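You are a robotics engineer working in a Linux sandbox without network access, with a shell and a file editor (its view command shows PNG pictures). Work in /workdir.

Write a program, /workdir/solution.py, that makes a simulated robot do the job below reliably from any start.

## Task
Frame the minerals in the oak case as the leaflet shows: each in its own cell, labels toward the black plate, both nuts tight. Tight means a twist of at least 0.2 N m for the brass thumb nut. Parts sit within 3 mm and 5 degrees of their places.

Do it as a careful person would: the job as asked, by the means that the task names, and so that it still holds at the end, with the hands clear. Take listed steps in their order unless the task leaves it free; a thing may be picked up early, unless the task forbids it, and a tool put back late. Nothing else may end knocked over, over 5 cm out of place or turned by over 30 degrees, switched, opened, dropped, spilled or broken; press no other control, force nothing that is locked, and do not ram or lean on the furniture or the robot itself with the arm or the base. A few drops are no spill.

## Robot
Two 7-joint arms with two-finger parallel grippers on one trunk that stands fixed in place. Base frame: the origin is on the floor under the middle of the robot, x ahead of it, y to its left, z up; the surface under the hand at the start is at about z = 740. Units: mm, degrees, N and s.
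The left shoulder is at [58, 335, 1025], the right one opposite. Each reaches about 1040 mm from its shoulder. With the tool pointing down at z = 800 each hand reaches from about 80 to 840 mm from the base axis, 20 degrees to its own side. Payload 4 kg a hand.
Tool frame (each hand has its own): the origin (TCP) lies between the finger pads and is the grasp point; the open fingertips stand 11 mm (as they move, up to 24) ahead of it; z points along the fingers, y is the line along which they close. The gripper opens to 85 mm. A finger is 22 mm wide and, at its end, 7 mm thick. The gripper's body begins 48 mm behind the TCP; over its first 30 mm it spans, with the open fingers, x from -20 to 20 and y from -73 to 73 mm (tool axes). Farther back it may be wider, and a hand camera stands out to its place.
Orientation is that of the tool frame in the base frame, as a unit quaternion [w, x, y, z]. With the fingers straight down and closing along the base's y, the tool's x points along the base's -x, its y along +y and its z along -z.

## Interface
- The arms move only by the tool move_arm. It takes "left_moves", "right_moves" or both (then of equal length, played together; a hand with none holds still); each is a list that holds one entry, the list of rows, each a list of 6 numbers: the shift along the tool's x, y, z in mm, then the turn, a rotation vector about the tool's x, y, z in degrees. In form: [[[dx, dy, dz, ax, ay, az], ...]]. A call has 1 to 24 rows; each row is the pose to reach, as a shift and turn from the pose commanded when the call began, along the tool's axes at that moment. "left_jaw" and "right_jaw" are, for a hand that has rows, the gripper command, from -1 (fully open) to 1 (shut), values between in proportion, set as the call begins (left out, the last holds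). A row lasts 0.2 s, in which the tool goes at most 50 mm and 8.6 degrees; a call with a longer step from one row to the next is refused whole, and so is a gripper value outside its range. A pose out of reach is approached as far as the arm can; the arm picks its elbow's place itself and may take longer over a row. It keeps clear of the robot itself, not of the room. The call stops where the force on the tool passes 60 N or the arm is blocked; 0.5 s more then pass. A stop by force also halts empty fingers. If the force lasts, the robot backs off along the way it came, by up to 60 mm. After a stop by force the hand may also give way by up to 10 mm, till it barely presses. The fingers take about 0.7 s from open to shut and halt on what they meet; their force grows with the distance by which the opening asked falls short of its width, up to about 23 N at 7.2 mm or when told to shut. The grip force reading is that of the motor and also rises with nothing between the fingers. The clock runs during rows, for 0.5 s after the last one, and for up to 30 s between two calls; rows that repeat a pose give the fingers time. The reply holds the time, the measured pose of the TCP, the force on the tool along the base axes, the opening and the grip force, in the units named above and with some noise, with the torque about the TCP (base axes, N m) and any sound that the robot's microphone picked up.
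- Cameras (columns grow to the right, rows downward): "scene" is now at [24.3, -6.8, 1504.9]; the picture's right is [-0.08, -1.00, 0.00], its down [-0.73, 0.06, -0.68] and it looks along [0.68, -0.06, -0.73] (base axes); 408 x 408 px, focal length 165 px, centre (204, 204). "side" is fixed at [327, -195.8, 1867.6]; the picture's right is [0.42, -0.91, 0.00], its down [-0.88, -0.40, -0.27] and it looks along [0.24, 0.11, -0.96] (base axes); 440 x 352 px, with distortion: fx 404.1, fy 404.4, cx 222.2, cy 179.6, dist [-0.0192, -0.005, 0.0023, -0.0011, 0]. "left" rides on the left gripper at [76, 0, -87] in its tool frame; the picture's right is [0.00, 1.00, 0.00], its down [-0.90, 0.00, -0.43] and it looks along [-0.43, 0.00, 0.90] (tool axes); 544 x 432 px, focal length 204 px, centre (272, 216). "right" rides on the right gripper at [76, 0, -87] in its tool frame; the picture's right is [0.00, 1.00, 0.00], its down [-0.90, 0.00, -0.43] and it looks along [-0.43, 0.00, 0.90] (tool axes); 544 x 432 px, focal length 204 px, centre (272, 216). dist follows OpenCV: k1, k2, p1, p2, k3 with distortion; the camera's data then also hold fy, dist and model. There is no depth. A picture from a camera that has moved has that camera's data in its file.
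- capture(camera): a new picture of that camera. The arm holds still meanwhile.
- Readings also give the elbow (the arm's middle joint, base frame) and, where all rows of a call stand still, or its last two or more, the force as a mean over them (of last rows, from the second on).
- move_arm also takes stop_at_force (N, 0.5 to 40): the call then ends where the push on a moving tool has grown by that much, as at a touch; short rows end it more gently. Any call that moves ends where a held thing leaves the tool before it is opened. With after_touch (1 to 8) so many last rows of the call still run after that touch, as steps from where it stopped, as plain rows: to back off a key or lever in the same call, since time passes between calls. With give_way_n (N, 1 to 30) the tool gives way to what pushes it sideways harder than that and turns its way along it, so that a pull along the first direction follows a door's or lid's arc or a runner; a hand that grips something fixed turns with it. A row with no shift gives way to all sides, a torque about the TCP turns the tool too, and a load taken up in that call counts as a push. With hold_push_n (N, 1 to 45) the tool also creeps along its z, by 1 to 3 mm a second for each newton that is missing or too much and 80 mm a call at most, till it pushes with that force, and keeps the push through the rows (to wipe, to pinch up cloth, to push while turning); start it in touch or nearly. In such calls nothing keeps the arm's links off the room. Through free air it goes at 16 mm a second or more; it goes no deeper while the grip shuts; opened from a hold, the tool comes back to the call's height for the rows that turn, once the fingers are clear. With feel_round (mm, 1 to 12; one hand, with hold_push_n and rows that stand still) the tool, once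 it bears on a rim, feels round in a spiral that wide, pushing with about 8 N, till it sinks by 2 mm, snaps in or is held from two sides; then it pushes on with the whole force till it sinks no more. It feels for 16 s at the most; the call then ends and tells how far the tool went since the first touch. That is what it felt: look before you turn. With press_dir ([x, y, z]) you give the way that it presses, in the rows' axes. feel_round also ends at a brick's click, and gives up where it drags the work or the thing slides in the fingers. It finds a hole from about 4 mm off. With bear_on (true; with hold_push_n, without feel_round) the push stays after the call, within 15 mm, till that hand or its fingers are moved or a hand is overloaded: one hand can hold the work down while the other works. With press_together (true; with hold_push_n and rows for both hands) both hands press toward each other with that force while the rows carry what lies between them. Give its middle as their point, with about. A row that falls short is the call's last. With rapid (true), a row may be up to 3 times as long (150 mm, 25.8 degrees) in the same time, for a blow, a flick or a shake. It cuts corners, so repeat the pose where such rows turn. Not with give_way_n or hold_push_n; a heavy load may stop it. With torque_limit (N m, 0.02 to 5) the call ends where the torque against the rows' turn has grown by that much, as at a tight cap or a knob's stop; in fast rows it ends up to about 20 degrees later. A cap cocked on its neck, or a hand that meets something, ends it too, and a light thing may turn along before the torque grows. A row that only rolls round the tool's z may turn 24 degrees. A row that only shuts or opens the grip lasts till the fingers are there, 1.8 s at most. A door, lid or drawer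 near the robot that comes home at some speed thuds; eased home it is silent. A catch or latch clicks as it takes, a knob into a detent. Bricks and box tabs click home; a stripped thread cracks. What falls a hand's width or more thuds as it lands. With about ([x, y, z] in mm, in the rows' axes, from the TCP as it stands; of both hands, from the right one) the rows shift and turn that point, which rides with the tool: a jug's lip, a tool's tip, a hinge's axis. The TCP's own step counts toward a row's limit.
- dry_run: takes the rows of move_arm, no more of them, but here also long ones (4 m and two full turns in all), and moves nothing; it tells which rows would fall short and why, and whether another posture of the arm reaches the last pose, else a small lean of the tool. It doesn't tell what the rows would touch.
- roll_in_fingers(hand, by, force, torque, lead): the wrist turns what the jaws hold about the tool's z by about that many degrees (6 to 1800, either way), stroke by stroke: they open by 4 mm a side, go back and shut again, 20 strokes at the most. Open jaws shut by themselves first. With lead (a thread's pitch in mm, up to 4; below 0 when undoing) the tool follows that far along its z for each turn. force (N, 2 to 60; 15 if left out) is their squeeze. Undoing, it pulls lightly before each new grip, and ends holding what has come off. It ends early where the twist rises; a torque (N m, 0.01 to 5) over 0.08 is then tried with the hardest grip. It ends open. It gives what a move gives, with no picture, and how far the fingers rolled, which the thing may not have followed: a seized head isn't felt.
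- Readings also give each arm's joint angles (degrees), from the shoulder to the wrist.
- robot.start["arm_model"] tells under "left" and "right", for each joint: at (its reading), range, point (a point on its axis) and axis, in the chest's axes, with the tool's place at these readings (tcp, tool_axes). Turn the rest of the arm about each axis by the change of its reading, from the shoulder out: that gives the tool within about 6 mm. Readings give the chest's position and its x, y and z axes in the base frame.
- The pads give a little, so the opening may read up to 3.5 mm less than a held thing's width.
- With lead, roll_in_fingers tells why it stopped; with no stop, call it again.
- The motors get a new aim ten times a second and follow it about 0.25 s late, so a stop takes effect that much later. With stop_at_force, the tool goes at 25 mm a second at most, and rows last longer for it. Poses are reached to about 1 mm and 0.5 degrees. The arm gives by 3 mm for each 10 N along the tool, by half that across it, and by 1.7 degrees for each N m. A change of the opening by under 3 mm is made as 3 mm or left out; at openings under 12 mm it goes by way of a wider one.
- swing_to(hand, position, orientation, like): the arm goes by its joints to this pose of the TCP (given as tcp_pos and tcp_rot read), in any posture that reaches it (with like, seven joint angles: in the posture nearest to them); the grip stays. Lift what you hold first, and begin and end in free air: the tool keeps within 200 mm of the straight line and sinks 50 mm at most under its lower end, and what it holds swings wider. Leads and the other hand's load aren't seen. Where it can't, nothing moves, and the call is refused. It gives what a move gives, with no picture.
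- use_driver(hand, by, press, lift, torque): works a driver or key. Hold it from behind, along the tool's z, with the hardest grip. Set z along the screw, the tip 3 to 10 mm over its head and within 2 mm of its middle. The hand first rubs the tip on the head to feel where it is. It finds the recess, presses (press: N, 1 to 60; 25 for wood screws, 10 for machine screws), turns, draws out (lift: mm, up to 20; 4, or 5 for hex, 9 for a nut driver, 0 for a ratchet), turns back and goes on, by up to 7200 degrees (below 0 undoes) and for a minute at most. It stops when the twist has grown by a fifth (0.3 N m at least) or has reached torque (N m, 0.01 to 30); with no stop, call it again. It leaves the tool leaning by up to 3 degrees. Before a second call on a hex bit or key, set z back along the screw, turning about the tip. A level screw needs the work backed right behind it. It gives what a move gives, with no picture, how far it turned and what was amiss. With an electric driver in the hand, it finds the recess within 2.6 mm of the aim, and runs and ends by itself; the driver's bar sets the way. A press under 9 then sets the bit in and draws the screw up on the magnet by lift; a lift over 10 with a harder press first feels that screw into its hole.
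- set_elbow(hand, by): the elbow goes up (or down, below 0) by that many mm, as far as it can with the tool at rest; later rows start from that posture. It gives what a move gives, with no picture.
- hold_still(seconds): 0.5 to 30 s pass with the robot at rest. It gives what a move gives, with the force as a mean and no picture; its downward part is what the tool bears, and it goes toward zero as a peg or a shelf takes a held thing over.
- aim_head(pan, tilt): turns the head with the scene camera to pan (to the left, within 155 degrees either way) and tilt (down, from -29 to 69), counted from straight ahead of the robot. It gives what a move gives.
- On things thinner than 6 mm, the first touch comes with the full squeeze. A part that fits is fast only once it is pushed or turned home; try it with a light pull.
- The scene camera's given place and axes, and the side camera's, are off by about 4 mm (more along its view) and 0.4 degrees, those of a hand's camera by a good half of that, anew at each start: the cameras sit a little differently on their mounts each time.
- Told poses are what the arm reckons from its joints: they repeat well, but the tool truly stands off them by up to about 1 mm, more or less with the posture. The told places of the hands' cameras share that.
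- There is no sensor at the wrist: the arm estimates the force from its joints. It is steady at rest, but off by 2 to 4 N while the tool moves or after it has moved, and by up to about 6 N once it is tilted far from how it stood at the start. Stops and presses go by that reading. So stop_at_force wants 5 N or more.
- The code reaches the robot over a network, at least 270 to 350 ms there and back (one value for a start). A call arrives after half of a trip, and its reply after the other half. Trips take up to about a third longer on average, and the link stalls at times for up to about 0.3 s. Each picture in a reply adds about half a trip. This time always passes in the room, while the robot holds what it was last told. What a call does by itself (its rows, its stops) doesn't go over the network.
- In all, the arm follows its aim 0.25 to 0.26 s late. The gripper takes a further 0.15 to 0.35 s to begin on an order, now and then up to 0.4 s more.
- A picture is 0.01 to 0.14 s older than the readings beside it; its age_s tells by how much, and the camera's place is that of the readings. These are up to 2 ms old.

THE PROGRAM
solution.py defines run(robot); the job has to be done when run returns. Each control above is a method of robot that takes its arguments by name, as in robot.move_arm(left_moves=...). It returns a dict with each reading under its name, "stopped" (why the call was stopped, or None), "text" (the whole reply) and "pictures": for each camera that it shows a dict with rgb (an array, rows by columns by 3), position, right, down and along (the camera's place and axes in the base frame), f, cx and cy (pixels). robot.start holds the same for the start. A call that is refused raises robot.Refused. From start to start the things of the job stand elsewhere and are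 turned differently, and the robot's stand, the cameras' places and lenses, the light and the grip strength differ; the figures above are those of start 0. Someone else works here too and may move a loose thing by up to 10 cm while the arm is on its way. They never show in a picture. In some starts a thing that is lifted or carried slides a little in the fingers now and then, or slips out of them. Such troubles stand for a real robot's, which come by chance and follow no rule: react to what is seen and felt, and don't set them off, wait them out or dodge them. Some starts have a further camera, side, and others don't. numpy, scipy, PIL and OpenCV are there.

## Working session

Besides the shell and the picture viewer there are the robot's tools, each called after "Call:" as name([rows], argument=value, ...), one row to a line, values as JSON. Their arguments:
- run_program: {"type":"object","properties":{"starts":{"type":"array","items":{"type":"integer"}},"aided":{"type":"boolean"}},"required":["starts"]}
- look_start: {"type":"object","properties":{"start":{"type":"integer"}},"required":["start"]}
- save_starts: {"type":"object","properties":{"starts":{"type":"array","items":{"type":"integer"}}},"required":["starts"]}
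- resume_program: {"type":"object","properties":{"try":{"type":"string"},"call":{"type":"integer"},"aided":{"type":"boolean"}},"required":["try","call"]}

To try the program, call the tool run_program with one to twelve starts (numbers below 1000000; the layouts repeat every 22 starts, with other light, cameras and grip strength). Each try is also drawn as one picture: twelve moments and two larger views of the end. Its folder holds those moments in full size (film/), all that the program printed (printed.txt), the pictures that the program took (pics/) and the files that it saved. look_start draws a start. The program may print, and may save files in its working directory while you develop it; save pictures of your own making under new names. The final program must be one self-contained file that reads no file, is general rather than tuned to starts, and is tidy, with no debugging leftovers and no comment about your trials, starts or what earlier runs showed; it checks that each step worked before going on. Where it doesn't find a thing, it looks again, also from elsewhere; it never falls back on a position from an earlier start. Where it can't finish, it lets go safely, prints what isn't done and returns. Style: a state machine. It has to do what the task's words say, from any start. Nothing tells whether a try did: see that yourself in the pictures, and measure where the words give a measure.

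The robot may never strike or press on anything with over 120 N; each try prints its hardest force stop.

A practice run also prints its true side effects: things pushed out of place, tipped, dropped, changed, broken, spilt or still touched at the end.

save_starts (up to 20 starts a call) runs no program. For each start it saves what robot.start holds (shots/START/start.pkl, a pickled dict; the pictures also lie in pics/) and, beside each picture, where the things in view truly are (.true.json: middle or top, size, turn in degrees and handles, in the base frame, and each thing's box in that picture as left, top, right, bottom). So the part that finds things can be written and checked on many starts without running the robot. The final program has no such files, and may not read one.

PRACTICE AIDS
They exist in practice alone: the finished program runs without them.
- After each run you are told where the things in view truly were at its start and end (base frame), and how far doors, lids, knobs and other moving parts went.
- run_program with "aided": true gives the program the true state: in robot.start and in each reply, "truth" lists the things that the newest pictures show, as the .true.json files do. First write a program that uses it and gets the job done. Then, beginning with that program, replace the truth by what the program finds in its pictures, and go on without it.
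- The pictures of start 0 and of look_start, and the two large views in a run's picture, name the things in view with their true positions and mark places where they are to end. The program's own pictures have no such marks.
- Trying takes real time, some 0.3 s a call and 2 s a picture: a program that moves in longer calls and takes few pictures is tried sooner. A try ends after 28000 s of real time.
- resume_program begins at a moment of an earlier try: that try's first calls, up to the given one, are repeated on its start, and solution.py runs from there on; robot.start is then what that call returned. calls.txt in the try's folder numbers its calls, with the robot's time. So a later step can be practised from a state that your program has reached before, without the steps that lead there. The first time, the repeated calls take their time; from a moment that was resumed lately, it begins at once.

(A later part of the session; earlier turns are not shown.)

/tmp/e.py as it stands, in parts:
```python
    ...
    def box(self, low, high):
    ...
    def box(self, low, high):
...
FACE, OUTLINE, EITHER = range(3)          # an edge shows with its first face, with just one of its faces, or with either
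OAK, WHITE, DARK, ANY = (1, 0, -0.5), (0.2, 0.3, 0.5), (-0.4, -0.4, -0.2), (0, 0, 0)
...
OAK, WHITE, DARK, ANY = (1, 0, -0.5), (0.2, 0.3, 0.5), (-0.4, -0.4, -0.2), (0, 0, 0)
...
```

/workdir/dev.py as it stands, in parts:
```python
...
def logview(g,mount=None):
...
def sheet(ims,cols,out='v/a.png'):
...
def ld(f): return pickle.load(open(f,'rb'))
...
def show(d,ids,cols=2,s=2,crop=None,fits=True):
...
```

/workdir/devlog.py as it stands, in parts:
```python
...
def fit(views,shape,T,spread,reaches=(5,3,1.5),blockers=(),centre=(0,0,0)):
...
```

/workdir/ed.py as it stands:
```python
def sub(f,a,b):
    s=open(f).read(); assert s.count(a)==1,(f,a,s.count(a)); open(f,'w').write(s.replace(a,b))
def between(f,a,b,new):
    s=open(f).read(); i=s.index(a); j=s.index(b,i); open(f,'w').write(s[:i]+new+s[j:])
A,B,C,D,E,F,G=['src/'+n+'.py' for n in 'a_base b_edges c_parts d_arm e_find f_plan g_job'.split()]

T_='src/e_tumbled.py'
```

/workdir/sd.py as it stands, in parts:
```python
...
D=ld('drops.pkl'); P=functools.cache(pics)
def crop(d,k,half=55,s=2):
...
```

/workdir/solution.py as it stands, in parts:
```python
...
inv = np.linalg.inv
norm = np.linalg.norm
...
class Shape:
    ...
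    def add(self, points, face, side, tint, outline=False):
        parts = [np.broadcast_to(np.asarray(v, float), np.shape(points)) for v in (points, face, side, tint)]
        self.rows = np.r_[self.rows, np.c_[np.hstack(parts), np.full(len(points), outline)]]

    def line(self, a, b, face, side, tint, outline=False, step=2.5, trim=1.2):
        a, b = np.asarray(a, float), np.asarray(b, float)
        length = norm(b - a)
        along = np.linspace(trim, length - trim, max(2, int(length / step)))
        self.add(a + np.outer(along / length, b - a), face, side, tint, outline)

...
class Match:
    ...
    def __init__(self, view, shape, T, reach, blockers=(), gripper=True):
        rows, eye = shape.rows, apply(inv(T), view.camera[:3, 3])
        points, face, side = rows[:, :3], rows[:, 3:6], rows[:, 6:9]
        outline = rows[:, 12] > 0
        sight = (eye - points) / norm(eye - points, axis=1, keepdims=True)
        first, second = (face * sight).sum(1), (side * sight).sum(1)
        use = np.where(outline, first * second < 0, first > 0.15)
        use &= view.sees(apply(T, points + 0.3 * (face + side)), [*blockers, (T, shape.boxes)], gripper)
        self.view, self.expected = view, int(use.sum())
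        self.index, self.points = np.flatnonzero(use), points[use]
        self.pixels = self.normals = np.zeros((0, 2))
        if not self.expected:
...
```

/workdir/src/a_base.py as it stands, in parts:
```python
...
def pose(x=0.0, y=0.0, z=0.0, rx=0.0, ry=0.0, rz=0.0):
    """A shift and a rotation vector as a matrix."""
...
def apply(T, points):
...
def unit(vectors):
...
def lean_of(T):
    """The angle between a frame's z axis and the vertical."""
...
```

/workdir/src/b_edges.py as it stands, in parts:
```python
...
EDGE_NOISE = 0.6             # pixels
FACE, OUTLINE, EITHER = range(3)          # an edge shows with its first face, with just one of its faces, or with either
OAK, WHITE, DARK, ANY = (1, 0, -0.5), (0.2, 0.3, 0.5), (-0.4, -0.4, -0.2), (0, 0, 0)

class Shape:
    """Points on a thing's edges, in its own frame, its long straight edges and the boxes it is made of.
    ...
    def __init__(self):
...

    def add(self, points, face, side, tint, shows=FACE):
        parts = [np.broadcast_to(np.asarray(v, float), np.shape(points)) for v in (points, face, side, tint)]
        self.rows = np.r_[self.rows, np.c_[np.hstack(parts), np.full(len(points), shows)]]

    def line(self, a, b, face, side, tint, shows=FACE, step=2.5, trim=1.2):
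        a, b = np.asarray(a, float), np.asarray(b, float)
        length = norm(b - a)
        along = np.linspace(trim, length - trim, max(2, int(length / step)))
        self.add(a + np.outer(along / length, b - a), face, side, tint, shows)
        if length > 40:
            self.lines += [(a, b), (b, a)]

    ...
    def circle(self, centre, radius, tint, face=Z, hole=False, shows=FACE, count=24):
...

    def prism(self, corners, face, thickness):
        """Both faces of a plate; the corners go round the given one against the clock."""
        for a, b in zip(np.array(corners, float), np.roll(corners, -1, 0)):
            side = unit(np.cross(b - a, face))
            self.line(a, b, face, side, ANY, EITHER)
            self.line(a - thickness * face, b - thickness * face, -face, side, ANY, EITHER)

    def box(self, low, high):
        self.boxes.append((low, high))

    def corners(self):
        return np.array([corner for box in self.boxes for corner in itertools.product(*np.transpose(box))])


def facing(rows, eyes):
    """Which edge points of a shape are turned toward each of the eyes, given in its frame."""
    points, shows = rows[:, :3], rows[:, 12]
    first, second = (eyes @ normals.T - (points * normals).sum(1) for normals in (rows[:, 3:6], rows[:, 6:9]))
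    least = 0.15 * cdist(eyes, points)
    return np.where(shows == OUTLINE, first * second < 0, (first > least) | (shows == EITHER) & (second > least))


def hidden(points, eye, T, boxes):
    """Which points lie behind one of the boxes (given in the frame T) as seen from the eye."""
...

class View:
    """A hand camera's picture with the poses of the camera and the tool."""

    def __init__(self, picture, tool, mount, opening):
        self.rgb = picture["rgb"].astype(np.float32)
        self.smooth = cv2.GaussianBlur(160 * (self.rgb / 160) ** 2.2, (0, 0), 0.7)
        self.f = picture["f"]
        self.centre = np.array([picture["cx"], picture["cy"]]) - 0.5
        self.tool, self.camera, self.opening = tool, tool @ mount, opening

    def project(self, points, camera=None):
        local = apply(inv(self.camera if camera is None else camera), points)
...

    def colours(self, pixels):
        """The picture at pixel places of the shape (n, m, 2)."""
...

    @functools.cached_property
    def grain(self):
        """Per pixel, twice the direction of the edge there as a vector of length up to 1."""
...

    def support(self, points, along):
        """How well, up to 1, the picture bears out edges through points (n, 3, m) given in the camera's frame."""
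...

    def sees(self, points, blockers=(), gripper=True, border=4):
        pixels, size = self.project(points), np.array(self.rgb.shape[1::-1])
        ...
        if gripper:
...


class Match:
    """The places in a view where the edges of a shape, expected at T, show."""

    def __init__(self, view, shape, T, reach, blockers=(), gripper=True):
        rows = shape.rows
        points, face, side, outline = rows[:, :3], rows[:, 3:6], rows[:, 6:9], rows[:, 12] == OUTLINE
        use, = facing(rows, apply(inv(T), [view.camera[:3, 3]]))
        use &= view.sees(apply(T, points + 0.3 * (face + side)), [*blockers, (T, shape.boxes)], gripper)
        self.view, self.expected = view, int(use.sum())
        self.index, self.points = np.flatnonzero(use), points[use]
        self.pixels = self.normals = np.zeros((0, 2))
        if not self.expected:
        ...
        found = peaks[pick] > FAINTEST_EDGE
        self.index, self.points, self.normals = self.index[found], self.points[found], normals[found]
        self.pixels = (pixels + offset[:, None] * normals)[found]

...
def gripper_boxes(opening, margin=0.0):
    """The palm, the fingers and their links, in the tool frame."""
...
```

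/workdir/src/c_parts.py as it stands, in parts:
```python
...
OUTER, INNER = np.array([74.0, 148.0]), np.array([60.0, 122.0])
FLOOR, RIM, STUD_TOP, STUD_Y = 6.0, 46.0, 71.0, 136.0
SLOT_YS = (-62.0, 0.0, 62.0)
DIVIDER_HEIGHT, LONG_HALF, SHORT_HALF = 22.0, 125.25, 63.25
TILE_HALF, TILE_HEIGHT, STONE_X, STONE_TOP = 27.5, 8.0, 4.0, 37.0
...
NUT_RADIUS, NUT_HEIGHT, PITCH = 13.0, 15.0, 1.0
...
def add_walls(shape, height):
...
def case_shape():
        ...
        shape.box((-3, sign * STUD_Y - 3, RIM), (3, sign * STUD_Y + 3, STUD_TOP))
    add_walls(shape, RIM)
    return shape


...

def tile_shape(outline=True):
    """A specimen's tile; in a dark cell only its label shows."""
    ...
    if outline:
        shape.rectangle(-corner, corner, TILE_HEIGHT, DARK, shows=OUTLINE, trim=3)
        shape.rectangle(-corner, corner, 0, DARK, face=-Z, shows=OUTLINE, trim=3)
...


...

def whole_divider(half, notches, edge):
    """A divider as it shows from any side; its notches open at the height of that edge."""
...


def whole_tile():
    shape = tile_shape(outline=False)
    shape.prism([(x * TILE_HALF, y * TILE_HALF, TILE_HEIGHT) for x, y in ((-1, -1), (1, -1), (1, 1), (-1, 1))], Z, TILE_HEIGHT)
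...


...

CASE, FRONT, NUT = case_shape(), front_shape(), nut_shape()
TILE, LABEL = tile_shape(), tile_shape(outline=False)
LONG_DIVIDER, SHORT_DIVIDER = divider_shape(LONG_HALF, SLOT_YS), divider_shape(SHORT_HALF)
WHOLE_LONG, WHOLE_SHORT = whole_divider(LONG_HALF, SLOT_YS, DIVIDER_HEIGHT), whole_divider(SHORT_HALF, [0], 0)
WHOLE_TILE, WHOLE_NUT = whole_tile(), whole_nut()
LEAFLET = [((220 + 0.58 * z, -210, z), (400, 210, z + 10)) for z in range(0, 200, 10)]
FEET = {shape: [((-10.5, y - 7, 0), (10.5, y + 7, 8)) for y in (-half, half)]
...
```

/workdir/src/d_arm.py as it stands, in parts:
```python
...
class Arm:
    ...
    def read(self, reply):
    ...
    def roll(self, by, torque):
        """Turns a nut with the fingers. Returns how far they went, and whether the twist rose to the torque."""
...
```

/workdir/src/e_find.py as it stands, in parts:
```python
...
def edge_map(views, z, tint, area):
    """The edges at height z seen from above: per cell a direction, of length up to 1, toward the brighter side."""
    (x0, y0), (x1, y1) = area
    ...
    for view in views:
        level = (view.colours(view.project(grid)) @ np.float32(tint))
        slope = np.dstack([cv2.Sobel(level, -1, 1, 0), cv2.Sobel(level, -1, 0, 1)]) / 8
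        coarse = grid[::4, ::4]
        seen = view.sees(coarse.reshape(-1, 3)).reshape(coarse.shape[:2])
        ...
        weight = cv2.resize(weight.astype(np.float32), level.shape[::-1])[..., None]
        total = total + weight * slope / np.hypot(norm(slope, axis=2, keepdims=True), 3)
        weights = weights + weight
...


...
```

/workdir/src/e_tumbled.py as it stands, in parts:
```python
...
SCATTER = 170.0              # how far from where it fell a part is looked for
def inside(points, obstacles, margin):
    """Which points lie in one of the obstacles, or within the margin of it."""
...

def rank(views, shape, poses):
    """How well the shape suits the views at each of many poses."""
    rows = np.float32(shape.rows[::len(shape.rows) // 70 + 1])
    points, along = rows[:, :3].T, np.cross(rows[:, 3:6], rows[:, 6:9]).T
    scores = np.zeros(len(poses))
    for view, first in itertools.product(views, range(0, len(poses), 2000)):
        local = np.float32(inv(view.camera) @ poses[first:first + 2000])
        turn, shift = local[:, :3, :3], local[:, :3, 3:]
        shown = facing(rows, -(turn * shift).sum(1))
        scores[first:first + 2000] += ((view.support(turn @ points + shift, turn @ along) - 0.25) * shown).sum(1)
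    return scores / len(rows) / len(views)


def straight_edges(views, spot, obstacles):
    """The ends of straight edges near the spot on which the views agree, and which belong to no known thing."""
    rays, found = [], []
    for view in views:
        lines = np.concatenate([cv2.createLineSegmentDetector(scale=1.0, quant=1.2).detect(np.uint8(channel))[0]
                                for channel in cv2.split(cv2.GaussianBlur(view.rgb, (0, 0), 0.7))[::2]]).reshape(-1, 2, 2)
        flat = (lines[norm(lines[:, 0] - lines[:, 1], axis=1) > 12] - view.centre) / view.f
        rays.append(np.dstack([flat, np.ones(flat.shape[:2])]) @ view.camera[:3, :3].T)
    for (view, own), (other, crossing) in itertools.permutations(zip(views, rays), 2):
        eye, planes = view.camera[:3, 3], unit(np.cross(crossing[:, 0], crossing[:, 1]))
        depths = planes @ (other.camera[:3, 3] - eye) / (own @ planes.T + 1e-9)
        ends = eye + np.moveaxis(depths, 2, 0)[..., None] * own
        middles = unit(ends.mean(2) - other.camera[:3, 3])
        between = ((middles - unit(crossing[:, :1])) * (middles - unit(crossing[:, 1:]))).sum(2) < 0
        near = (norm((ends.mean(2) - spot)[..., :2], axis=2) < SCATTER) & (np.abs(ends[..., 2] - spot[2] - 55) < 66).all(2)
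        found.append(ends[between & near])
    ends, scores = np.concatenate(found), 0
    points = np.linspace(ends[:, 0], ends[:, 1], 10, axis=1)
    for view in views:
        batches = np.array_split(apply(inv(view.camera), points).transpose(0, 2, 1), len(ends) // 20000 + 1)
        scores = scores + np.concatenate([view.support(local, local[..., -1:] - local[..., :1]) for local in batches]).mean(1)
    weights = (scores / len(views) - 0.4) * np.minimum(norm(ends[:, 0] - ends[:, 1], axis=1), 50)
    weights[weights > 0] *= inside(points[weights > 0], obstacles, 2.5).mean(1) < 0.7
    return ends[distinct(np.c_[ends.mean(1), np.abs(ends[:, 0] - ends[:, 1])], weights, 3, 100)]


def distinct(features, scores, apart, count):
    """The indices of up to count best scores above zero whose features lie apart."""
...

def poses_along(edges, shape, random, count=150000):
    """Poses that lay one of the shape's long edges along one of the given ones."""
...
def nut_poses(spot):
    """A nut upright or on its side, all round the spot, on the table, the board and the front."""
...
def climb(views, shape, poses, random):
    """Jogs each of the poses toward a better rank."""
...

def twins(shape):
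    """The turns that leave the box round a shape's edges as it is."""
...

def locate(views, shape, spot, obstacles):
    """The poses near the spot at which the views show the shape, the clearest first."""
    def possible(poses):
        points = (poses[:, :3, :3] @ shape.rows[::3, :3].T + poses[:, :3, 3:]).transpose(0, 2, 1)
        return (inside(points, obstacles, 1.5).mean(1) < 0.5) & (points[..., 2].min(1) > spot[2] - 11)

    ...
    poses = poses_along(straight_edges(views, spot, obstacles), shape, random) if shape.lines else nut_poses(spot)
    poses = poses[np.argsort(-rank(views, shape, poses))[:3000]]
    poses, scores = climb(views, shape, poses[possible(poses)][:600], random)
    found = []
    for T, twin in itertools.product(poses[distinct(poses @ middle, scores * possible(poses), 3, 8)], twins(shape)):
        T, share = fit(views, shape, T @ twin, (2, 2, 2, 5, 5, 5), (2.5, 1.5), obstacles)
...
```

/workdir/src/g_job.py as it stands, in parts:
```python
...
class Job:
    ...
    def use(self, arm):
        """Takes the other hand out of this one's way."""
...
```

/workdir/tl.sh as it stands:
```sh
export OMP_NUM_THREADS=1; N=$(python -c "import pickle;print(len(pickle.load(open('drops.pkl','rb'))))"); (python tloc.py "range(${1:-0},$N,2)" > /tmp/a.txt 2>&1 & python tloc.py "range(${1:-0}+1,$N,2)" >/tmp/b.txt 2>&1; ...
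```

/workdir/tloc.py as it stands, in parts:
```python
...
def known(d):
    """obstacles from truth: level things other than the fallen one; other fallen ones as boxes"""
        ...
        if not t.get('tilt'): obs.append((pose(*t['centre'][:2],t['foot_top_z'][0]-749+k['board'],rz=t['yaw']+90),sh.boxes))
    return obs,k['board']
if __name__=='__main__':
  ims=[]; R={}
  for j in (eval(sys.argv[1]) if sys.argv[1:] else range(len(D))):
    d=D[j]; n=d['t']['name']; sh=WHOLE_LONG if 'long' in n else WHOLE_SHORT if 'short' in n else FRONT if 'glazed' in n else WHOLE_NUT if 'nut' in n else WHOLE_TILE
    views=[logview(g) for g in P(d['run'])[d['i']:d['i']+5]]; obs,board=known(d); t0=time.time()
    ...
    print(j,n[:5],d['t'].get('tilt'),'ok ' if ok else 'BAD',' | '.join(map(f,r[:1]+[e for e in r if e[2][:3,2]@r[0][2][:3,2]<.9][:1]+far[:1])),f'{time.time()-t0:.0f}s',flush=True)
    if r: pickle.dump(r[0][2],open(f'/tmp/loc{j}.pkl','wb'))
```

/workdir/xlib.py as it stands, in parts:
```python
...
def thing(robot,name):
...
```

```bash
cd /workdir && cat > t.py <<'E'
from ed import *
between(T_,'def straight_edges(','def distinct(','''def sight_lines(view):
    """The directions to both ends of each straight edge in the picture."""
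    lines = np.concatenate([cv2.createLineSegmentDetector(scale=1.0, quant=1.2).detect(np.uint8(channel))[0]
                            for channel in cv2.split(cv2.GaussianBlur(view.rgb, (0, 0), 0.7))[::2]]).reshape(-1, 2, 2)
    flat = (lines[norm(lines[:, 0] - lines[:, 1], axis=1) > 12] - view.centre) / view.f
    return unit(np.dstack([flat, np.ones(flat.shape[:2])]) @ view.camera[:3, :3].T)


def straight_edges(views, spot, obstacles):
    """The ends of straight edges near the spot on which the views agree, and which belong to no known thing."""
    edges, weights = [], []
    heights = spot[2] + np.arange(-11.0, 112, 1.5)
    for view in views:
        eye = view.camera[:3, 3]
        for rays in sight_lines(view):
            first, last = eye + (heights[:, None] - eye[2]) * (rays / rays[:, 2:])[:, None]
            ends = np.stack(np.broadcast_arrays(first[:, None], last), 2).reshape(-1, 2, 3)
            ends = ends[norm((ends.mean(1) - spot)[:, :2], axis=1) < SCATTER]
            if not len(ends):
                continue
            points = np.linspace(ends[:, 0], ends[:, 1], 8, axis=1)[:, 1:-1]
            seen = [np.float32(apply(inv(other.camera), points).transpose(0, 2, 1)) for other in views]
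            scores = np.mean([other.support(local, local[..., -1:] - local[..., :1]) for other, local in zip(views, seen)], (0, 2))
            best = scores.argmax()
            if inside(points[best], obstacles, 2.5).mean() < 0.7:
                edges.append(ends[best])
                weights.append((scores[best] - 0.4) * min(norm(ends[best, 0] - ends[best, 1]), 40))
    edges = np.reshape(edges, (-1, 2, 3))
    return edges[distinct(edges.mean(1), np.array(weights), 3, 60)]


''')
sub(T_,'''    poses = poses[np.argsort(-rank(views, shape, poses))[:3000]]
    poses, scores = climb(views, shape, poses[possible(poses)][:600], random)
''','''    poses = poses[np.argsort(-rank(views, shape, poses))[:6000]]
    chosen = distinct(poses @ middle, rank(views, shape, poses) * possible(poses), 2, 400)
    poses, scores = climb(views, shape, poses[chosen], random)
''')
sub(T_,"scores * possible(poses), 3, 8)","scores * possible(poses), 6, 12)")
sub(T_,"inside(points, obstacles, 1.5).mean(1) < 0.5","inside(points, obstacles, 2.5).mean(1) < 0.55")
sub('tloc.py',"    return obs,k['board']","""        else:
            for j,e in enumerate(D):
                if e['run']==d['run'] and e['t']['name']==n and norm(np.subtract(e['t']['centre'],t['centre']))<2.5 and os.path.exists(f'/tmp/ok{j}.pkl'): obs.append((ld(f'/tmp/ok{j}.pkl'),sh.boxes))
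    return obs,k['board']""")
sub('tloc.py',"if r: pickle.dump(r[0][2],open(f'/tmp/loc{j}.pkl','wb'))","if ok: pickle.dump(r[0][2],open(f'/tmp/ok{j}.pkl','wb'))")
E
python t.py; for j in $(sort -n /tmp/a.txt /tmp/b.txt | grep ' ok ' | cut -d' ' -f1); do cp /tmp/loc$j.pkl /tmp/ok$j.pkl; done; export OMP_NUM_THREADS=1; (python tloc.py 2,5,7,10,13,16,29 & python tloc.py 30,32,34,43,44,47,23,24; wait)
```

```text
2 short 0 BAD 354/0.71 e44.2 t3 | 271/0.72 e44.2 t177 | 354/0.71 e44.2 t3 32s
30 pyrit 118 ok  307/0.90 e0.2 t117 | 243/0.78 e26.1 t63 | 71/0.45 e155.4 t91 34s
5 ameth 133 ok  306/0.85 e1.2 t131 | 228/0.69 e27.6 t49 | 90/0.49 e193.0 t12 32s
32 rose  118 ok  318/0.88 e0.4 t118 | 263/0.76 e27.9 t63 | 142/0.57 e127.1 t10 33s
7 malac 42 ok  244/0.71 e2.3 t41 | 196/0.67 e28.7 t137 | 152/0.64 e113.7 t9 30s
34 lapis 121 ok  273/0.86 e1.1 t120 | 220/0.76 e26.9 t60 | 102/0.58 e111.1 t84 34s
10 lapis 73 ok  354/0.84 e1.9 t73 | 269/0.77 e26.0 t106 | 113/0.59 e166.4 t95 34s
43 pyrit 31 ok  286/0.77 e1.4 t33 | 221/0.70 e25.4 t146 | 126/0.50 e169.4 t2 31s
44 malac 115 BAD 174/0.54 e57.9 t2 | 145/0.63 e29.7 t60 | 174/0.54 e57.9 t2 30s
13 short 0 ok  410/0.92 e0.8 t0 | 328/0.89 e0.8 t180 | 311/0.66 e131.7 t7 36s
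47 lapis 126 BAD 246/0.76 e48.1 t57 | 92/0.65 e80.3 t175 | 246/0.76 e48.1 t57 33s
16 malac 125 ok  314/0.82 e0.9 t124 | 234/0.69 e26.9 t56 | 68/0.43 e135.6 t14 34s
23 brass 0 ok  139/0.96 e1.5 t3 | 48/0.54 e2.8 t160 | 35/0.55 e110.6 t99 8s
24 brass 90 BAD 32/0.58 e142.4 t92 | 17/0.54 e122.9 t96 | 32/0.58 e142.4 t92 8s
29 ameth 128 BAD 171/0.53 e181.2 t5 | 72/0.41 e156.5 t22 | 171/0.53 e181.2 t5 27s
```

```bash
cd /workdir && cat > t.py <<'E'
from tloc import *
ims=[]
for j in eval(sys.argv[1]):
    d=D[j]; sh=WHOLE_TILE if 'spec' in d['t']['name'] else WHOLE_SHORT; views=[logview(g) for g in P(d['run'])[d['i']:d['i']+5]]; obs,board=known(d); c=np.array(d['t']['centre'])
    E=straight_edges(views,np.r_[d['spot'],board],obs); near=np.flatnonzero(norm(E.mean(1)-c,axis=1)<42)
    rnd=np.random.default_rng(0); Q=poses_along(E,sh,rnd); s=rank(views,sh,Q); o=np.argsort(-s); e=norm((Q@(0,0,d['t']['size'][2]/2,1))[:,:3]-c,axis=1)[o]
    k=np.flatnonzero(e<5)
    print(j,len(E),near[:10],'first true rank',k[:3],s[o][k[:1]],'top',s[o][[0,600,3000]],'seen',[int(v.sees(c[None],obs)[0]) for v in views],'nobs',len(obs))
    if len(k):
        R,sc=climb(views,sh,Q[o][k[:10]],rnd); T,share=fit(views,sh,R[sc.argmax()],(2,2,2,5,5,5),(2.5,1.5),obs); print('  ',sc,share,lean_of(T),[round(inside(apply(T,sh.rows[:,:3]),[q],2.5).mean(),2) for q in obs if inside(apply(T,sh.rows[:,:3]),[q],2.5).any()])
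E
export OMP_NUM_THREADS=1; (python t.py 2,29 & python t.py 44,47; wait); cat > t.py <<'E'
from sd import *
sheet([crop(D[j],k,70,2) for j in (2,29,44) for k in range(5)],5)
E
python t.py
```

```text
2 60 [ 0  1  2  3  4  5  6  7  8 33] first true rank [ 7 10 11] [0.31] top [0.31 0.27 0.24] seen [1, 1, 1, 1, 1] nobs 20
   [0.31 0.32 0.31 0.31 0.31 0.31 0.32 0.32 0.31 0.32] 0.8922852983988355 166.05072645154095 [np.float64(0.12)]
29 60 [ 6  7  8 24 26 27 28 34 43 46] first true rank [349 351 360] [0.26] top [0.45 0.25 0.15] seen [1, 1, 1, 1, 1] nobs 20
   [0.28 0.27 0.27 0.27 0.27 0.27 0.27 0.27 0.27 0.27] 0.8324873096446701 128.775669596731 []
44 60 [ 1  7 13 16 22 25 27 40 48 52] first true rank [329 338 349] [0.18] top [0.43 0.16 0.1 ] seen [1, 1, 0, 1, 1] nobs 19
   [0.19 0.19 0.18 0.18 0.19 0.19 0.19 0.19 0.19 0.19] 0.8793859649122807 114.21377328177671 [np.float64(0.0)]
47 60 [] first true rank [] [] top [0.33 0.13 0.09] seen [1, 1, 1, 1, 1] nobs 16
```

View /workdir/v/a.png

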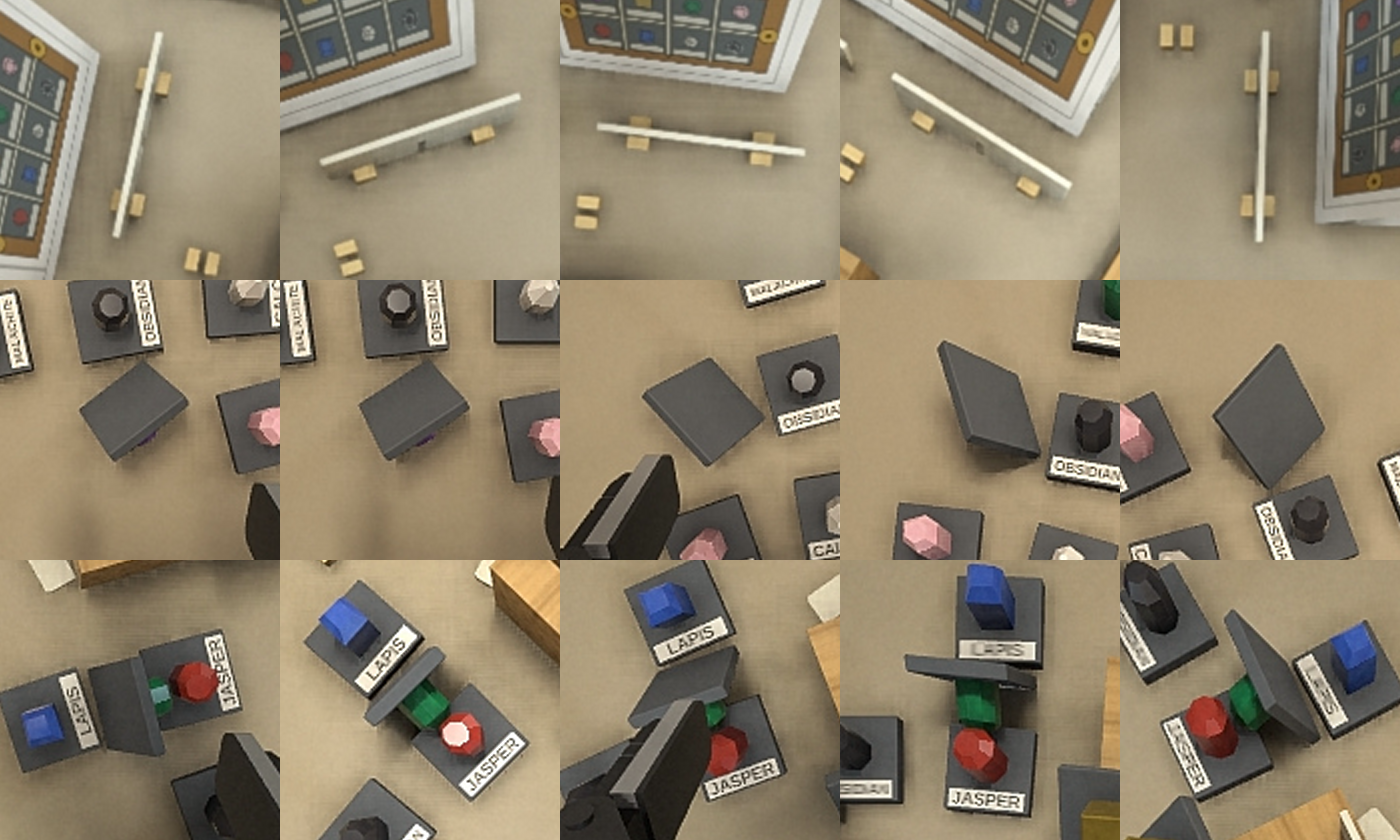

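```bash
cd /workdir && cat > t.py <<'E'
from ed import *
sub(B,'''        use, = facing(rows, apply(inv(T), [view.camera[:3, 3]]))
        use &= view.sees(apply(T, points + 0.3 * (face + side)), [*blockers, (T, shape.boxes)], gripper)
        self.view, self.expected = view, int(use.sum())
        self.index, self.points = np.flatnonzero(use), points[use]
''','''        use = view.shows(shape, T, blockers)
        self.view, self.expected, self.points = view, int(use.sum()), points[use]
''')
sub(B,"self.index, self.points, self.normals = self.index[found], self.points[found], normals[found]","self.points, self.normals = self.points[found], normals[found]")
sub(B,"def __init__(self, view, shape, T, reach, blockers=(), gripper=True):","def __init__(self, view, shape, T, reach, blockers=()):")
between(B,"    def sees(self, points","\n\nclass Match",'''    def sees(self, points, blockers=(), border=4):
        pixels, size = self.project(points), np.array(self.rgb.shape[1::-1])
        seen = ((pixels > border) & (pixels < size - 1 - border)).all(1)
        for T, boxes in [*blockers, (self.tool, gripper_boxes(self.opening, margin=2.5))]:
            seen &= ~hidden(points, self.camera[:3, 3], T, boxes)
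        return seen

    def shows(self, shape, T, blockers=()):
        """Which edge points of a shape at T are in plain sight."""
        outside = shape.rows[:, :3] + 0.3 * (shape.rows[:, 3:6] + shape.rows[:, 6:9])
        turned, = facing(shape.rows, apply(inv(T), [self.camera[:3, 3]]))
        return turned & self.sees(apply(T, outside), [*blockers, (T, shape.boxes)])
''')
sub(C,"    add_walls(shape, RIM)\n","    shape.box((*-INNER, 0), (*INNER, FLOOR - 0.5))\n    add_walls(shape, RIM)\n")
sub(B,'''    def corners(self):
        return np.array([corner for box in self.boxes for corner in itertools.product(*np.transpose(box))])
''','''    def lattice(self, shares):
        """The points at these shares of each box's length, width and height."""
        shares = np.array(list(itertools.product(shares, repeat=3)))
        return np.concatenate([low + shares * (high - low) for low, high in np.array(self.boxes)])
''')
between(T_,'def locate(','\n\n\n','''def evidence(views, shape, T, blockers):
    """How well the views bear out each edge point that they should show."""
    found = []
    for view in views:
        local, rows = inv(view.camera) @ T, shape.rows
        points, along = apply(local, rows[:, :3]).T, local[:3, :3] @ np.cross(rows[:, 3:6], rows[:, 6:9]).T
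        found += list(view.support(points[None], along[None])[0, view.shows(shape, T, blockers)])
    return np.array(found)


def locate(views, shape, spot, obstacles):
    """The poses near the spot at which the views show the shape, the clearest first."""
    def possible(poses):
        points = (poses[:, :3, :3] @ shape.lattice((0.2, 0.5, 0.8)).T + poses[:, :3, 3:]).transpose(0, 2, 1)
        return (inside(points, obstacles, 0.5).mean(1) < 0.25) & (points[..., 2].min(1) > spot[2] - 10)

    def merit(T):
        return (evidence(views, shape, T, obstacles) - (0.35 if lean_of(T) > 150 else 0.25)).sum()

    random, middle = np.random.default_rng(0), np.r_[shape.rows[:, :3].mean(0), 1]
    poses = poses_along(straight_edges(views, spot, obstacles), shape, random) if shape.lines else nut_poses(spot)
    poses = poses[np.argsort(-rank(views, shape, poses))[:10000]]
    chosen = distinct(poses @ middle, rank(views, shape, poses) * possible(poses), 2, 400)
    poses, scores = climb(views, shape, poses[chosen], random)
    found = []
    for T in poses[distinct(poses @ middle, scores * possible(poses), 5, 25)]:
        T = max((T @ twin for twin in twins(shape)), key=merit)
        T, _ = fit(views, shape, T, (2, 2, 2, 5, 5, 5), (2.5, 1.5), obstacles)
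        if possible(T[None]):
            found.append((merit(T), evidence(views, shape, T, obstacles).mean(), T))
    return sorted(found, key=lambda entry: -entry[0])''')
sub(T_,"obstacles, 2.5).mean() < 0.7","obstacles, 3.5).mean() < 0.7")
sub(T_,"np.array(weights), 3, 60)","np.array(weights), 3, 120)")
sub(T_,"def twins(","@functools.cache\ndef twins(")
sub('tloc.py',"if __name__","""_se=straight_edges
def cached(views,spot,obs):
    f=f'/tmp/edges{j}.pkl'
    if not os.path.exists(f): pickle.dump(_se(views,spot,obs),open(f,'wb'))
    return ld(f)
import sd; sd.straight_edges=cached
if __name__""")
E
python t.py; rm -f /tmp/edges*; sh tl.sh
```

```text
Still running in the background as job /tmp/bash_jobs.1000/3ad77eb61ddc (pid 2840).
```

```bash
cat /tmp/bash_jobs.1000/3ad77eb61ddc/stdout | cut -c1-100
```

```text
0 long  9 BAD 715/0.75 e3.0 t10 | 594/0.84 e100.8 t138 | 594/0.84 e100.8 t138 34s
b_edges.py:114: RuntimeWarning: divide by zero encountered in divide
b_edges.py:117: RuntimeWarning: invalid value encountered in multiply
b_edges.py:117: RuntimeWarning: invalid value encountered in subtract
1 long  0 ok  865/0.86 e0.9 t1 | 571/0.73 e229.5 t23 34s
2 short 0 BAD 358/0.66 e44.4 t3 | 358/0.66 e44.4 t3 33s
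3 short 125 BAD 485/0.80 e3.2 t138 | 400/0.76 e129.4 t2 | 400/0.76 e129.4 t2 37s
4 short 111 ok  443/0.85 e1.5 t115 | 325/0.78 e5.9 t85 | 318/0.77 e116.9 t31 32s
5 ameth 133 ok  271/0.74 e1.6 t131 | 176/0.54 e81.4 t77 | 176/0.54 e81.4 t77 34s
6 pyrit 42 ok  334/0.71 e2.4 t43 | 180/0.65 e156.3 t87 | 180/0.65 e156.3 t87 35s
7 malac 42 ok  272/0.71 e2.2 t41 | 167/0.64 e114.3 t72 | 167/0.64 e114.3 t72 32s
8 rose  44 ok  349/0.76 e2.1 t43 | 181/0.56 e160.2 t98 | 181/0.56 e160.2 t98 26s
9 jaspe 67 ok  310/0.72 e1.5 t67 | 156/0.49 e131.1 t72 31s
10 lapis 73 ok  323/0.74 e2.0 t73 | 158/0.50 e228.8 t70 | 158/0.50 e228.8 t70 32s
11 long  109 ok  883/0.87 e0.8 t109 | 699/0.71 e9.2 t68 | 603/0.72 e128.5 t26 37s
12 short 89 ok  478/0.90 e1.2 t88 | 401/0.79 e3.2 t56 | 366/0.78 e188.2 t13 31s
13 short 0 BAD 386/0.69 e134.0 t6 | 336/0.71 e6.8 t23 | 386/0.69 e134.0 t6 37s
14 ameth 0 ok  385/0.83 e0.9 t1 | 181/0.55 e12.6 t31 | 233/0.60 e43.7 t25 32s
15 pyrit 127 ok  265/0.71 e0.9 t126 | 239/0.61 e25.9 t54 | 190/0.55 e110.6 t55 32s
16 malac 125 ok  284/0.72 e0.9 t124 | 257/0.67 e28.1 t54 | 122/0.46 e166.4 t92 33s
17 rose  63 ok  347/0.74 e0.9 t65 | 161/0.54 e147.9 t18 | 161/0.54 e147.9 t18 31s
18 jaspe 0 ok  287/0.74 e1.6 t4 | 209/0.62 e185.7 t34 | 209/0.62 e185.7 t34 28s
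19 lapis 9 ok  333/0.75 e0.3 t8 | 137/0.45 e17.4 t25 | 120/0.44 e59.9 t53 30s
20 calci 0 ok  372/0.80 e1.3 t2 | 124/0.53 e75.5 t93 | 124/0.53 e75.5 t93 26s
21 obsid 0 ok  425/0.85 e1.8 t4 | 186/0.53 e11.4 t36 | 165/0.50 e40.0 t5 24s
22 glaze 0 ok  1957/0.88 e0.5 t0 | 883/0.55 e38.5 t0 27s
23 brass 0 ok  133/0.88 e1.5 t3 | 61/0.54 e69.4 t101 | 61/0.54 e69.4 t101 8s
24 brass 90 BAD 58/0.55 e94.4 t108 | 52/0.49 e105.4 t70 | 58/0.55 e94.4 t108 8s
25 long  0 ok  728/0.85 e0.5 t0 | 635/0.76 e110.3 t26 | 659/0.76 e96.5 t25 33s
26 short 115 ok  499/0.90 e1.4 t117 | 310/0.65 e15.3 t61 | 302/0.64 e65.3 t62 31s
27 short 105 ok  437/0.90 e1.1 t105 | 356/0.69 e62.4 t30 | 356/0.69 e62.4 t30 34s
28 short 0 ok  429/0.83 e1.0 t0 | 322/0.78 e88.8 t32 | 322/0.78 e88.8 t32 29s
29 ameth 128 ok  310/0.77 e1.3 t129 | 224/0.57 e31.3 t44 | 161/0.51 e238.1 t84 24s
30 pyrit 118 ok  244/0.73 e0.2 t117 | 223/0.60 e26.0 t63 | 207/0.64 e171.0 t52 31s
31 malac 103 ok  224/0.70 e0.6 t102 | 213/0.62 e130.0 t99 | 213/0.62 e130.0 t99 27s
32 rose  118 BAD 217/0.55 e28.0 t62 | 216/0.64 e0.4 t118 | 177/0.60 e181.2 t75 29s
33 jaspe 53 ok  287/0.64 e0.8 t52 | 195/0.62 e171.7 t75 | 195/0.62 e171.7 t75 28s
34 lapis 121 ok  227/0.72 e1.0 t120 | 196/0.69 e149.6 t67 | 196/0.69 e149.6 t67 28s
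35 calci 54 ok  342/0.77 e1.0 t55 | 231/0.58 e37.3 t63 | 231/0.58 e37.3 t63 29s
36 obsid 0 ok  384/0.81 e0.6 t2 | 171/0.52 e12.4 t30 | 153/0.59 e171.2 t74 32s
37 glaze 19 ok  1581/0.87 e0.7 t19 | 692/0.51 e48.1 t19 42s
38 long  0 ok  680/0.85 e0.1 t1 | 624/0.65 e5.0 t28 | 548/0.74 e195.1 t23 34s
39 short 0 ok  396/0.80 e1.0 t0 | 359/0.66 e49.1 t1 39s
40 short 90 ok  370/0.89 e1.2 t87 | 354/0.94 e123.6 t38 | 354/0.94 e123.6 t38 33s
41 short 0 ok  394/0.81 e1.2 t0 | 339/0.75 e86.9 t150 | 363/0.66 e42.5 t3 39s
42 ameth 9 ok  362/0.76 e2.9 t11 | 151/0.51 e168.2 t51 | 151/0.51 e168.2 t51 28s
43 pyrit 31 ok  293/0.73 e1.2 t33 | 184/0.59 e182.7 t90 | 184/0.59 e182.7 t90 32s
44 malac 115 BAD 224/0.62 e19.0 t1 | 193/0.65 e269.2 t50 | 193/0.65 e269.2 t50 33s
45 rose  0 ok  413/0.85 e0.6 t1 | 250/0.63 e9.6 t27 | 249/0.70 e44.3 t20 35s
46 jaspe 128 ok  275/0.74 e0.9 t127 | 259/0.61 e26.2 t53 | 178/0.56 e205.8 t1 32s
47 lapis 126 BAD 161/0.56 e73.6 t2 | 138/0.67 e177.0 t78 | 161/0.56 e73.6 t2 31s
48 calci 0 ok  400/0.83 e0.6 t2 | 223/0.67 e184.2 t86 | 223/0.67 e184.2 t86 30s
49 obsid 0 ok  338/0.81 e0.5 t1 | 166/0.52 e11.2 t26 | 130/0.53 e151.9 t80 30s
50 glaze 0 ok  1986/0.90 e0.8 t0 | 893/0.55 e37.9 t0 33s
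51 brass 0 ok  130/0.87 e0.6 t2 | 60/0.53 e77.2 t94 | 60/0.53 e77.2 t94 7s
52 brass 0 ok  127/0.86 e1.5 t2 | 56/0.57 e82.5 t111 | 56/0.57 e82.5 t111 8s
```

```bash
cd /workdir && cat > t.py <<'E'
from ed import *
import re
s=open(B).read()
s=s.replace('FACE, OUTLINE, EITHER = range(3)          # an edge shows with its first face, with just one of its faces, or with either\n','')
s=s.replace('OAK, WHITE, DARK, ANY = (1, 0, -0.5),','OAK, BRASS, WHITE, DARK, ANY = (1, 0, -0.5), (0.5, 0.3, -0.8),')
s=s.replace('shows=FACE','outline=False').replace('np.full(len(points), shows)','np.full(len(points), outline)').replace('tint, shows)','tint, outline)').replace('rows[:, 12] == OUTLINE','rows[:, 12] > 0')
open(B,'w').write(s)
between(B,'    def prism(','    def box(','''    def uprights(self, corners, bottom, top, tint):
        """The outlines at the corners of a prism, which go round against the clock."""
        sides = unit(np.cross(np.roll(corners, -1, 0) - np.array(corners), Z))
        for corner, before, after in zip(corners, np.roll(sides, 1, 0), sides):
            self.line(corner + bottom * Z, corner + top * Z, before, after, tint, outline=True)

''')
between(B,'def facing(','\n\n\n','''def facing(rows, eyes):
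    """For eyes given in a shape's frame: 1 where an edge point shows with its first face, -1 with its second, else 0."""
    points = rows[:, :3]
    first, second = (eyes @ normals.T - (points * normals).sum(1) for normals in (rows[:, 3:6], rows[:, 6:9]))
    return np.sign(first) * np.where(rows[:, 12], first * second < 0, first > 0.15 * cdist(eyes, points))''')
between(B,'    @functools.cached_property','    def sees(','''    def support(self, points, along, tint):
        """How well, from -1 to 1, the picture bears out edges that have more of the tint on their left.

        The points and their directions are given in the camera's frame, in the shape (n, 3, m).
        """
        if tint not in self.slopes:
            self.slopes[tint] = directions(cv2.GaussianBlur(self.rgb @ np.float32(tint), (0, 0), 1.0))
        flat = points[:, :2] / np.maximum(points[:, 2:], 1e-3)
        dx, dy = np.moveaxis(along[:, :2] - flat * along[:, 2:], 1, 0)
        slope = cv2.remap(self.slopes[tint], *np.float32(np.moveaxis(self.f * flat + self.centre[:, None], 1, 0)), cv2.INTER_LINEAR)
        across = (slope[..., 0] * dy - slope[..., 1] * dx) / np.sqrt(dx * dx + dy * dy + 1e-9)
        return across * np.abs(across)

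''')
sub(B,"        return turned & self.sees","        return (turned != 0) & self.sees")
sub(B,'''        self.f = picture["f"]
''','''        self.slopes = {}
        self.f = picture["f"]
''')
sub(B,'''class View:''','''def directions(level):
    """Per pixel a direction, of length up to 1, toward the brighter side."""
    slope = np.dstack([cv2.Sobel(level, -1, 1, 0), cv2.Sobel(level, -1, 0, 1)]) / 8
    return slope / np.hypot(norm(slope, axis=2, keepdims=True), 3)


class View:''')
sub(E,'''    """The edges at height z seen from above: per cell a direction, of length up to 1, toward the brighter side."""''','''    """The edges at height z as seen from above."""''')
sub(E,'''        level = (view.colours(view.project(grid)) @ np.float32(tint))
        slope = np.dstack([cv2.Sobel(level, -1, 1, 0), cv2.Sobel(level, -1, 0, 1)]) / 8
''','')
sub(E,"weight * slope / np.hypot(norm(slope, axis=2, keepdims=True), 3)","weight * directions(view.colours(view.project(grid)) @ np.float32(tint))")
s=open(C).read().replace('shows=OUTLINE','outline=True'); open(C,'w').write(s)
between(C,'def whole_divider(','CASE, FRONT, NUT = case','''def lying_divider_shape(half, notches, edge):
    """A divider with its +x face up; the notches open at the height of that edge."""
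    middle, other = DIVIDER_HEIGHT / 2, DIVIDER_HEIGHT - edge
    cuts = [(2, y + side, z) for y in notches for side, z in ((-3, edge), (-2.5, middle), (2.5, middle), (3, edge))]
    corners = np.array([(2, -half, other), (2, -half, edge), *cuts, (2, half, edge), (2, half, other)])[::-1 if edge else 1]
    shape = Shape()
    for a, b in zip(corners, np.roll(corners, -1, 0)):
        shape.line(a, b, X, unit(np.cross(b - a, X)), WHITE)
    shape.box((-2, -half, 0), (1.9, half, DIVIDER_HEIGHT))
    return shape


def tumbled_tile_shape():
    shape = tile_shape()
    shape.uprights(TILE_HALF * np.array([(-1, -1, 0), (1, -1, 0), (1, 1, 0), (-1, 1, 0)]), 0, TILE_HEIGHT, DARK)
    return shape


def tumbled_nut_shape():
    shape = Shape()
    for z, radius, face in ((NUT_HEIGHT, NUT_RADIUS, Z), (4, NUT_RADIUS, -Z), (0, 6.5, -Z)):
        shape.circle((0, 0, z), radius, BRASS, face, outline=True)
    shape.uprights([apply(pose(rz=turn), NUT_RADIUS * X) for turn in range(0, 360, 30)], 4, NUT_HEIGHT, BRASS)
    shape.circle((0, 0, NUT_HEIGHT), 3, BRASS, hole=True, count=12)
    shape.boxes = NUT.boxes
    return shape


''')
between(C,'WHOLE_LONG, WHOLE','LEAFLET =','''LYING_LONG, LYING_SHORT = lying_divider_shape(LONG_HALF, SLOT_YS, DIVIDER_HEIGHT), lying_divider_shape(SHORT_HALF, [0], 0)
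TUMBLED_TILE, TUMBLED_NUT = tumbled_tile_shape(), tumbled_nut_shape()
''')
between(T_,'def rank(','def distinct(','''def rank(views, shape, poses):
    """How well the shape suits the views at each of many poses."""
    rows = np.float32(shape.rows[::len(shape.rows) // 90 + 1])
    tint = tuple(rows[0, 9:12])
    points, along = rows[:, :3].T, np.cross(rows[:, 3:6], rows[:, 6:9]).T * np.sign(rows[:, 9:12] @ rows[0, 9:12])
    scores = np.zeros(len(poses))
    for view, first in itertools.product(views, range(0, len(poses), 1000)):
        local = np.float32(inv(view.camera) @ poses[first:first + 1000])
        turn, shift = local[:, :3, :3], local[:, :3, 3:]
        shown = facing(rows, -(turn * shift).sum(1))
        scores[first:first + 1000] += (view.support(turn @ points + shift, turn @ along, tint) * shown - 0.15 * shown ** 2).sum(1)
    return scores / len(rows) / len(views)


def sight_lines(view, tint):
    """The directions to both ends of each straight edge in the picture."""
    level = cv2.normalize(cv2.GaussianBlur(view.rgb @ np.float32(tint), (0, 0), 0.7), None, 0, 255, cv2.NORM_MINMAX)
    lines = cv2.createLineSegmentDetector(scale=1.0, quant=1.2).detect(np.uint8(level))[0].reshape(-1, 2, 2)
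    flat = (lines[norm(lines[:, 0] - lines[:, 1], axis=1) > 12] - view.centre) / view.f
    return np.dstack([flat, np.ones(flat.shape[:2])]) @ view.camera[:3, :3].T


def straight_edges(views, tint, spot, obstacles):
    """The ends of straight edges near the spot that belong to no known thing.

    Each end is tried at all heights, and stays where the views agree best.
    """
    edges, weights = [], []
    heights = spot[2] + np.arange(-11.0, 112, 2)
    for view in views:
        eye = view.camera[:3, 3]
        for rays in sight_lines(view, tint):
            first, last = eye + (heights[:, None] - eye[2]) * (rays / rays[:, 2:])[:, None]
            ends = np.stack(np.broadcast_arrays(first[:, None], last), 2).reshape(-1, 2, 3)
            near = norm((ends.mean(1) - spot)[:, :2], axis=1) < SCATTER
            if not near.any():
                continue
            points = np.float32(np.linspace(ends[:, 0], ends[:, 1], 8, axis=2)[..., 1:-1])
            seen = [T[:3, :3] @ points + T[:3, 3:] for T in np.float32(inv([other.camera for other in views]))]
            scores = np.mean([other.support(local, local[..., -1:] - local[..., :1], tint) for other, local in zip(views, seen)], (0, 2))
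            best = scores.argmax()
            if near[best] and inside(points[best].T, obstacles, 3).mean() < 0.7:
                edges.append(ends[best])
                weights.append((scores[best] - 0.3) * min(norm(ends[best, 0] - ends[best, 1]), 40))
    edges = np.reshape(edges, (-1, 2, 3))
    return edges[distinct(edges.mean(1), np.array(weights), 2, 80)]


''')
between(T_,'def evidence(','def locate(','')
between(T_,'def locate(','\n\n\n','''def locate(views, shapes, spot, obstacles):
    """The poses near the spot at which the views show one of the shapes, the clearest first."""
    def possible(poses):
        points = (poses[:, :3, :3] @ shape.lattice((0.2, 0.5, 0.8)).T + poses[:, :3, 3:]).transpose(0, 2, 1)
        lit = shape.rows[0, 12] or poses[:, 2, :3] @ shape.rows[0, 3:6] > 0.3
        return (inside(points, obstacles, 0.5).mean(1) < 0.25) & (points[..., 2].min(1) > spot[2] - 10) & np.bool_(lit)

    random, found = np.random.default_rng(0), []
    edges = straight_edges(views, tuple(shapes[0].rows[0, 9:12]), spot, obstacles) if shapes[0].lines else None
    for shape in shapes:
        middle = np.r_[shape.rows[:, :3].mean(0), 1]
        poses = poses_along(edges, shape, random) if shape.lines else nut_poses(spot)
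        poses = poses[np.argsort(-rank(views, shape, poses))[:10000]]
        chosen = distinct(poses @ middle, rank(views, shape, poses) * possible(poses), 2, 300)
        poses, scores = climb(views, shape, poses[chosen], random)
        for T, twin in itertools.product(poses[distinct(poses @ middle, scores * possible(poses), 5, 8)], twins(shape)):
            T, share = fit(views, shape, T @ twin, (2, 2, 2, 5, 5, 5), (2.5, 1.5), obstacles, middle[:3])
            if possible(T[None]):
                found.append(((share - 0.4) * sum(view.shows(shape, T, obstacles).sum() for view in views), share, T, shape))
    return sorted(found, key=lambda entry: -entry[0])''')
sub(T_,"count=150000","count=100000")
s=open('tloc.py').read()
s=s.replace('WHOLE_LONG','(LONG_DIVIDER,LYING_LONG)').replace('WHOLE_SHORT','(SHORT_DIVIDER,LYING_SHORT)').replace("else FRONT if 'glazed' in n else WHOLE_NUT","else (FRONT,) if 'glazed' in n else (TUMBLED_NUT,)").replace('WHOLE_TILE','(TUMBLED_TILE,)').replace('views,spot,obs','views,tint,spot,obs')
open('tloc.py','w').write(s)
E
python t.py; rm -f /tmp/edges*;  export OMP_NUM_THREADS=1; (python tloc.py 0,2,3,13,24,40 & python tloc.py 32,44,47,46,23,37; wait)
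```

```text
32 rose  118 ok  169/0.79 e0.4 t118 | 109/0.65 e27.7 t62 | 41/0.57 e103.4 t96 15s
0 long  9 ok  608/1.00 e0.5 t7 | 130/0.52 e18.0 t141 | 358/0.78 e62.0 t2 17s
44 malac 115 BAD 90/0.57 e19.1 t5 | 72/0.60 e130.6 t96 | 72/0.60 e130.6 t96 15s
2 short 0 BAD 324/1.00 e3.6 t17 | 151/0.95 e48.5 t47 | 151/0.95 e48.5 t47 16s
47 lapis 126 BAD 49/0.59 e41.6 t94 | 36/0.49 e51.7 t66 | 49/0.59 e41.6 t94 15s
3 short 125 ok  263/0.82 e1.7 t127 | 231/0.77 e1.5 t57 17s
46 jaspe 128 ok  185/0.82 e0.4 t127 | 139/0.69 e27.1 t53 | 38/0.49 e116.7 t67 15s
13 short 0 ok  321/0.99 e1.1 t2 | 278/0.91 e9.2 t32 17s
23 brass 0 ok  90/0.81 e1.5 t3 | 33/0.54 e6.1 t35 | -1/0.40 e136.4 t101 10s
24 brass 90 ok  20/0.49 e2.0 t88 | 16/0.50 e155.1 t77 | 16/0.50 e155.1 t77 10s
37 glaze 19 ok  1188/0.87 e0.7 t19 | 514/0.59 e37.7 t19 17s
40 short 90 ok  300/0.99 e1.2 t87 | 264/0.92 e1.2 t93 | 262/0.94 e119.9 t50 16s
```

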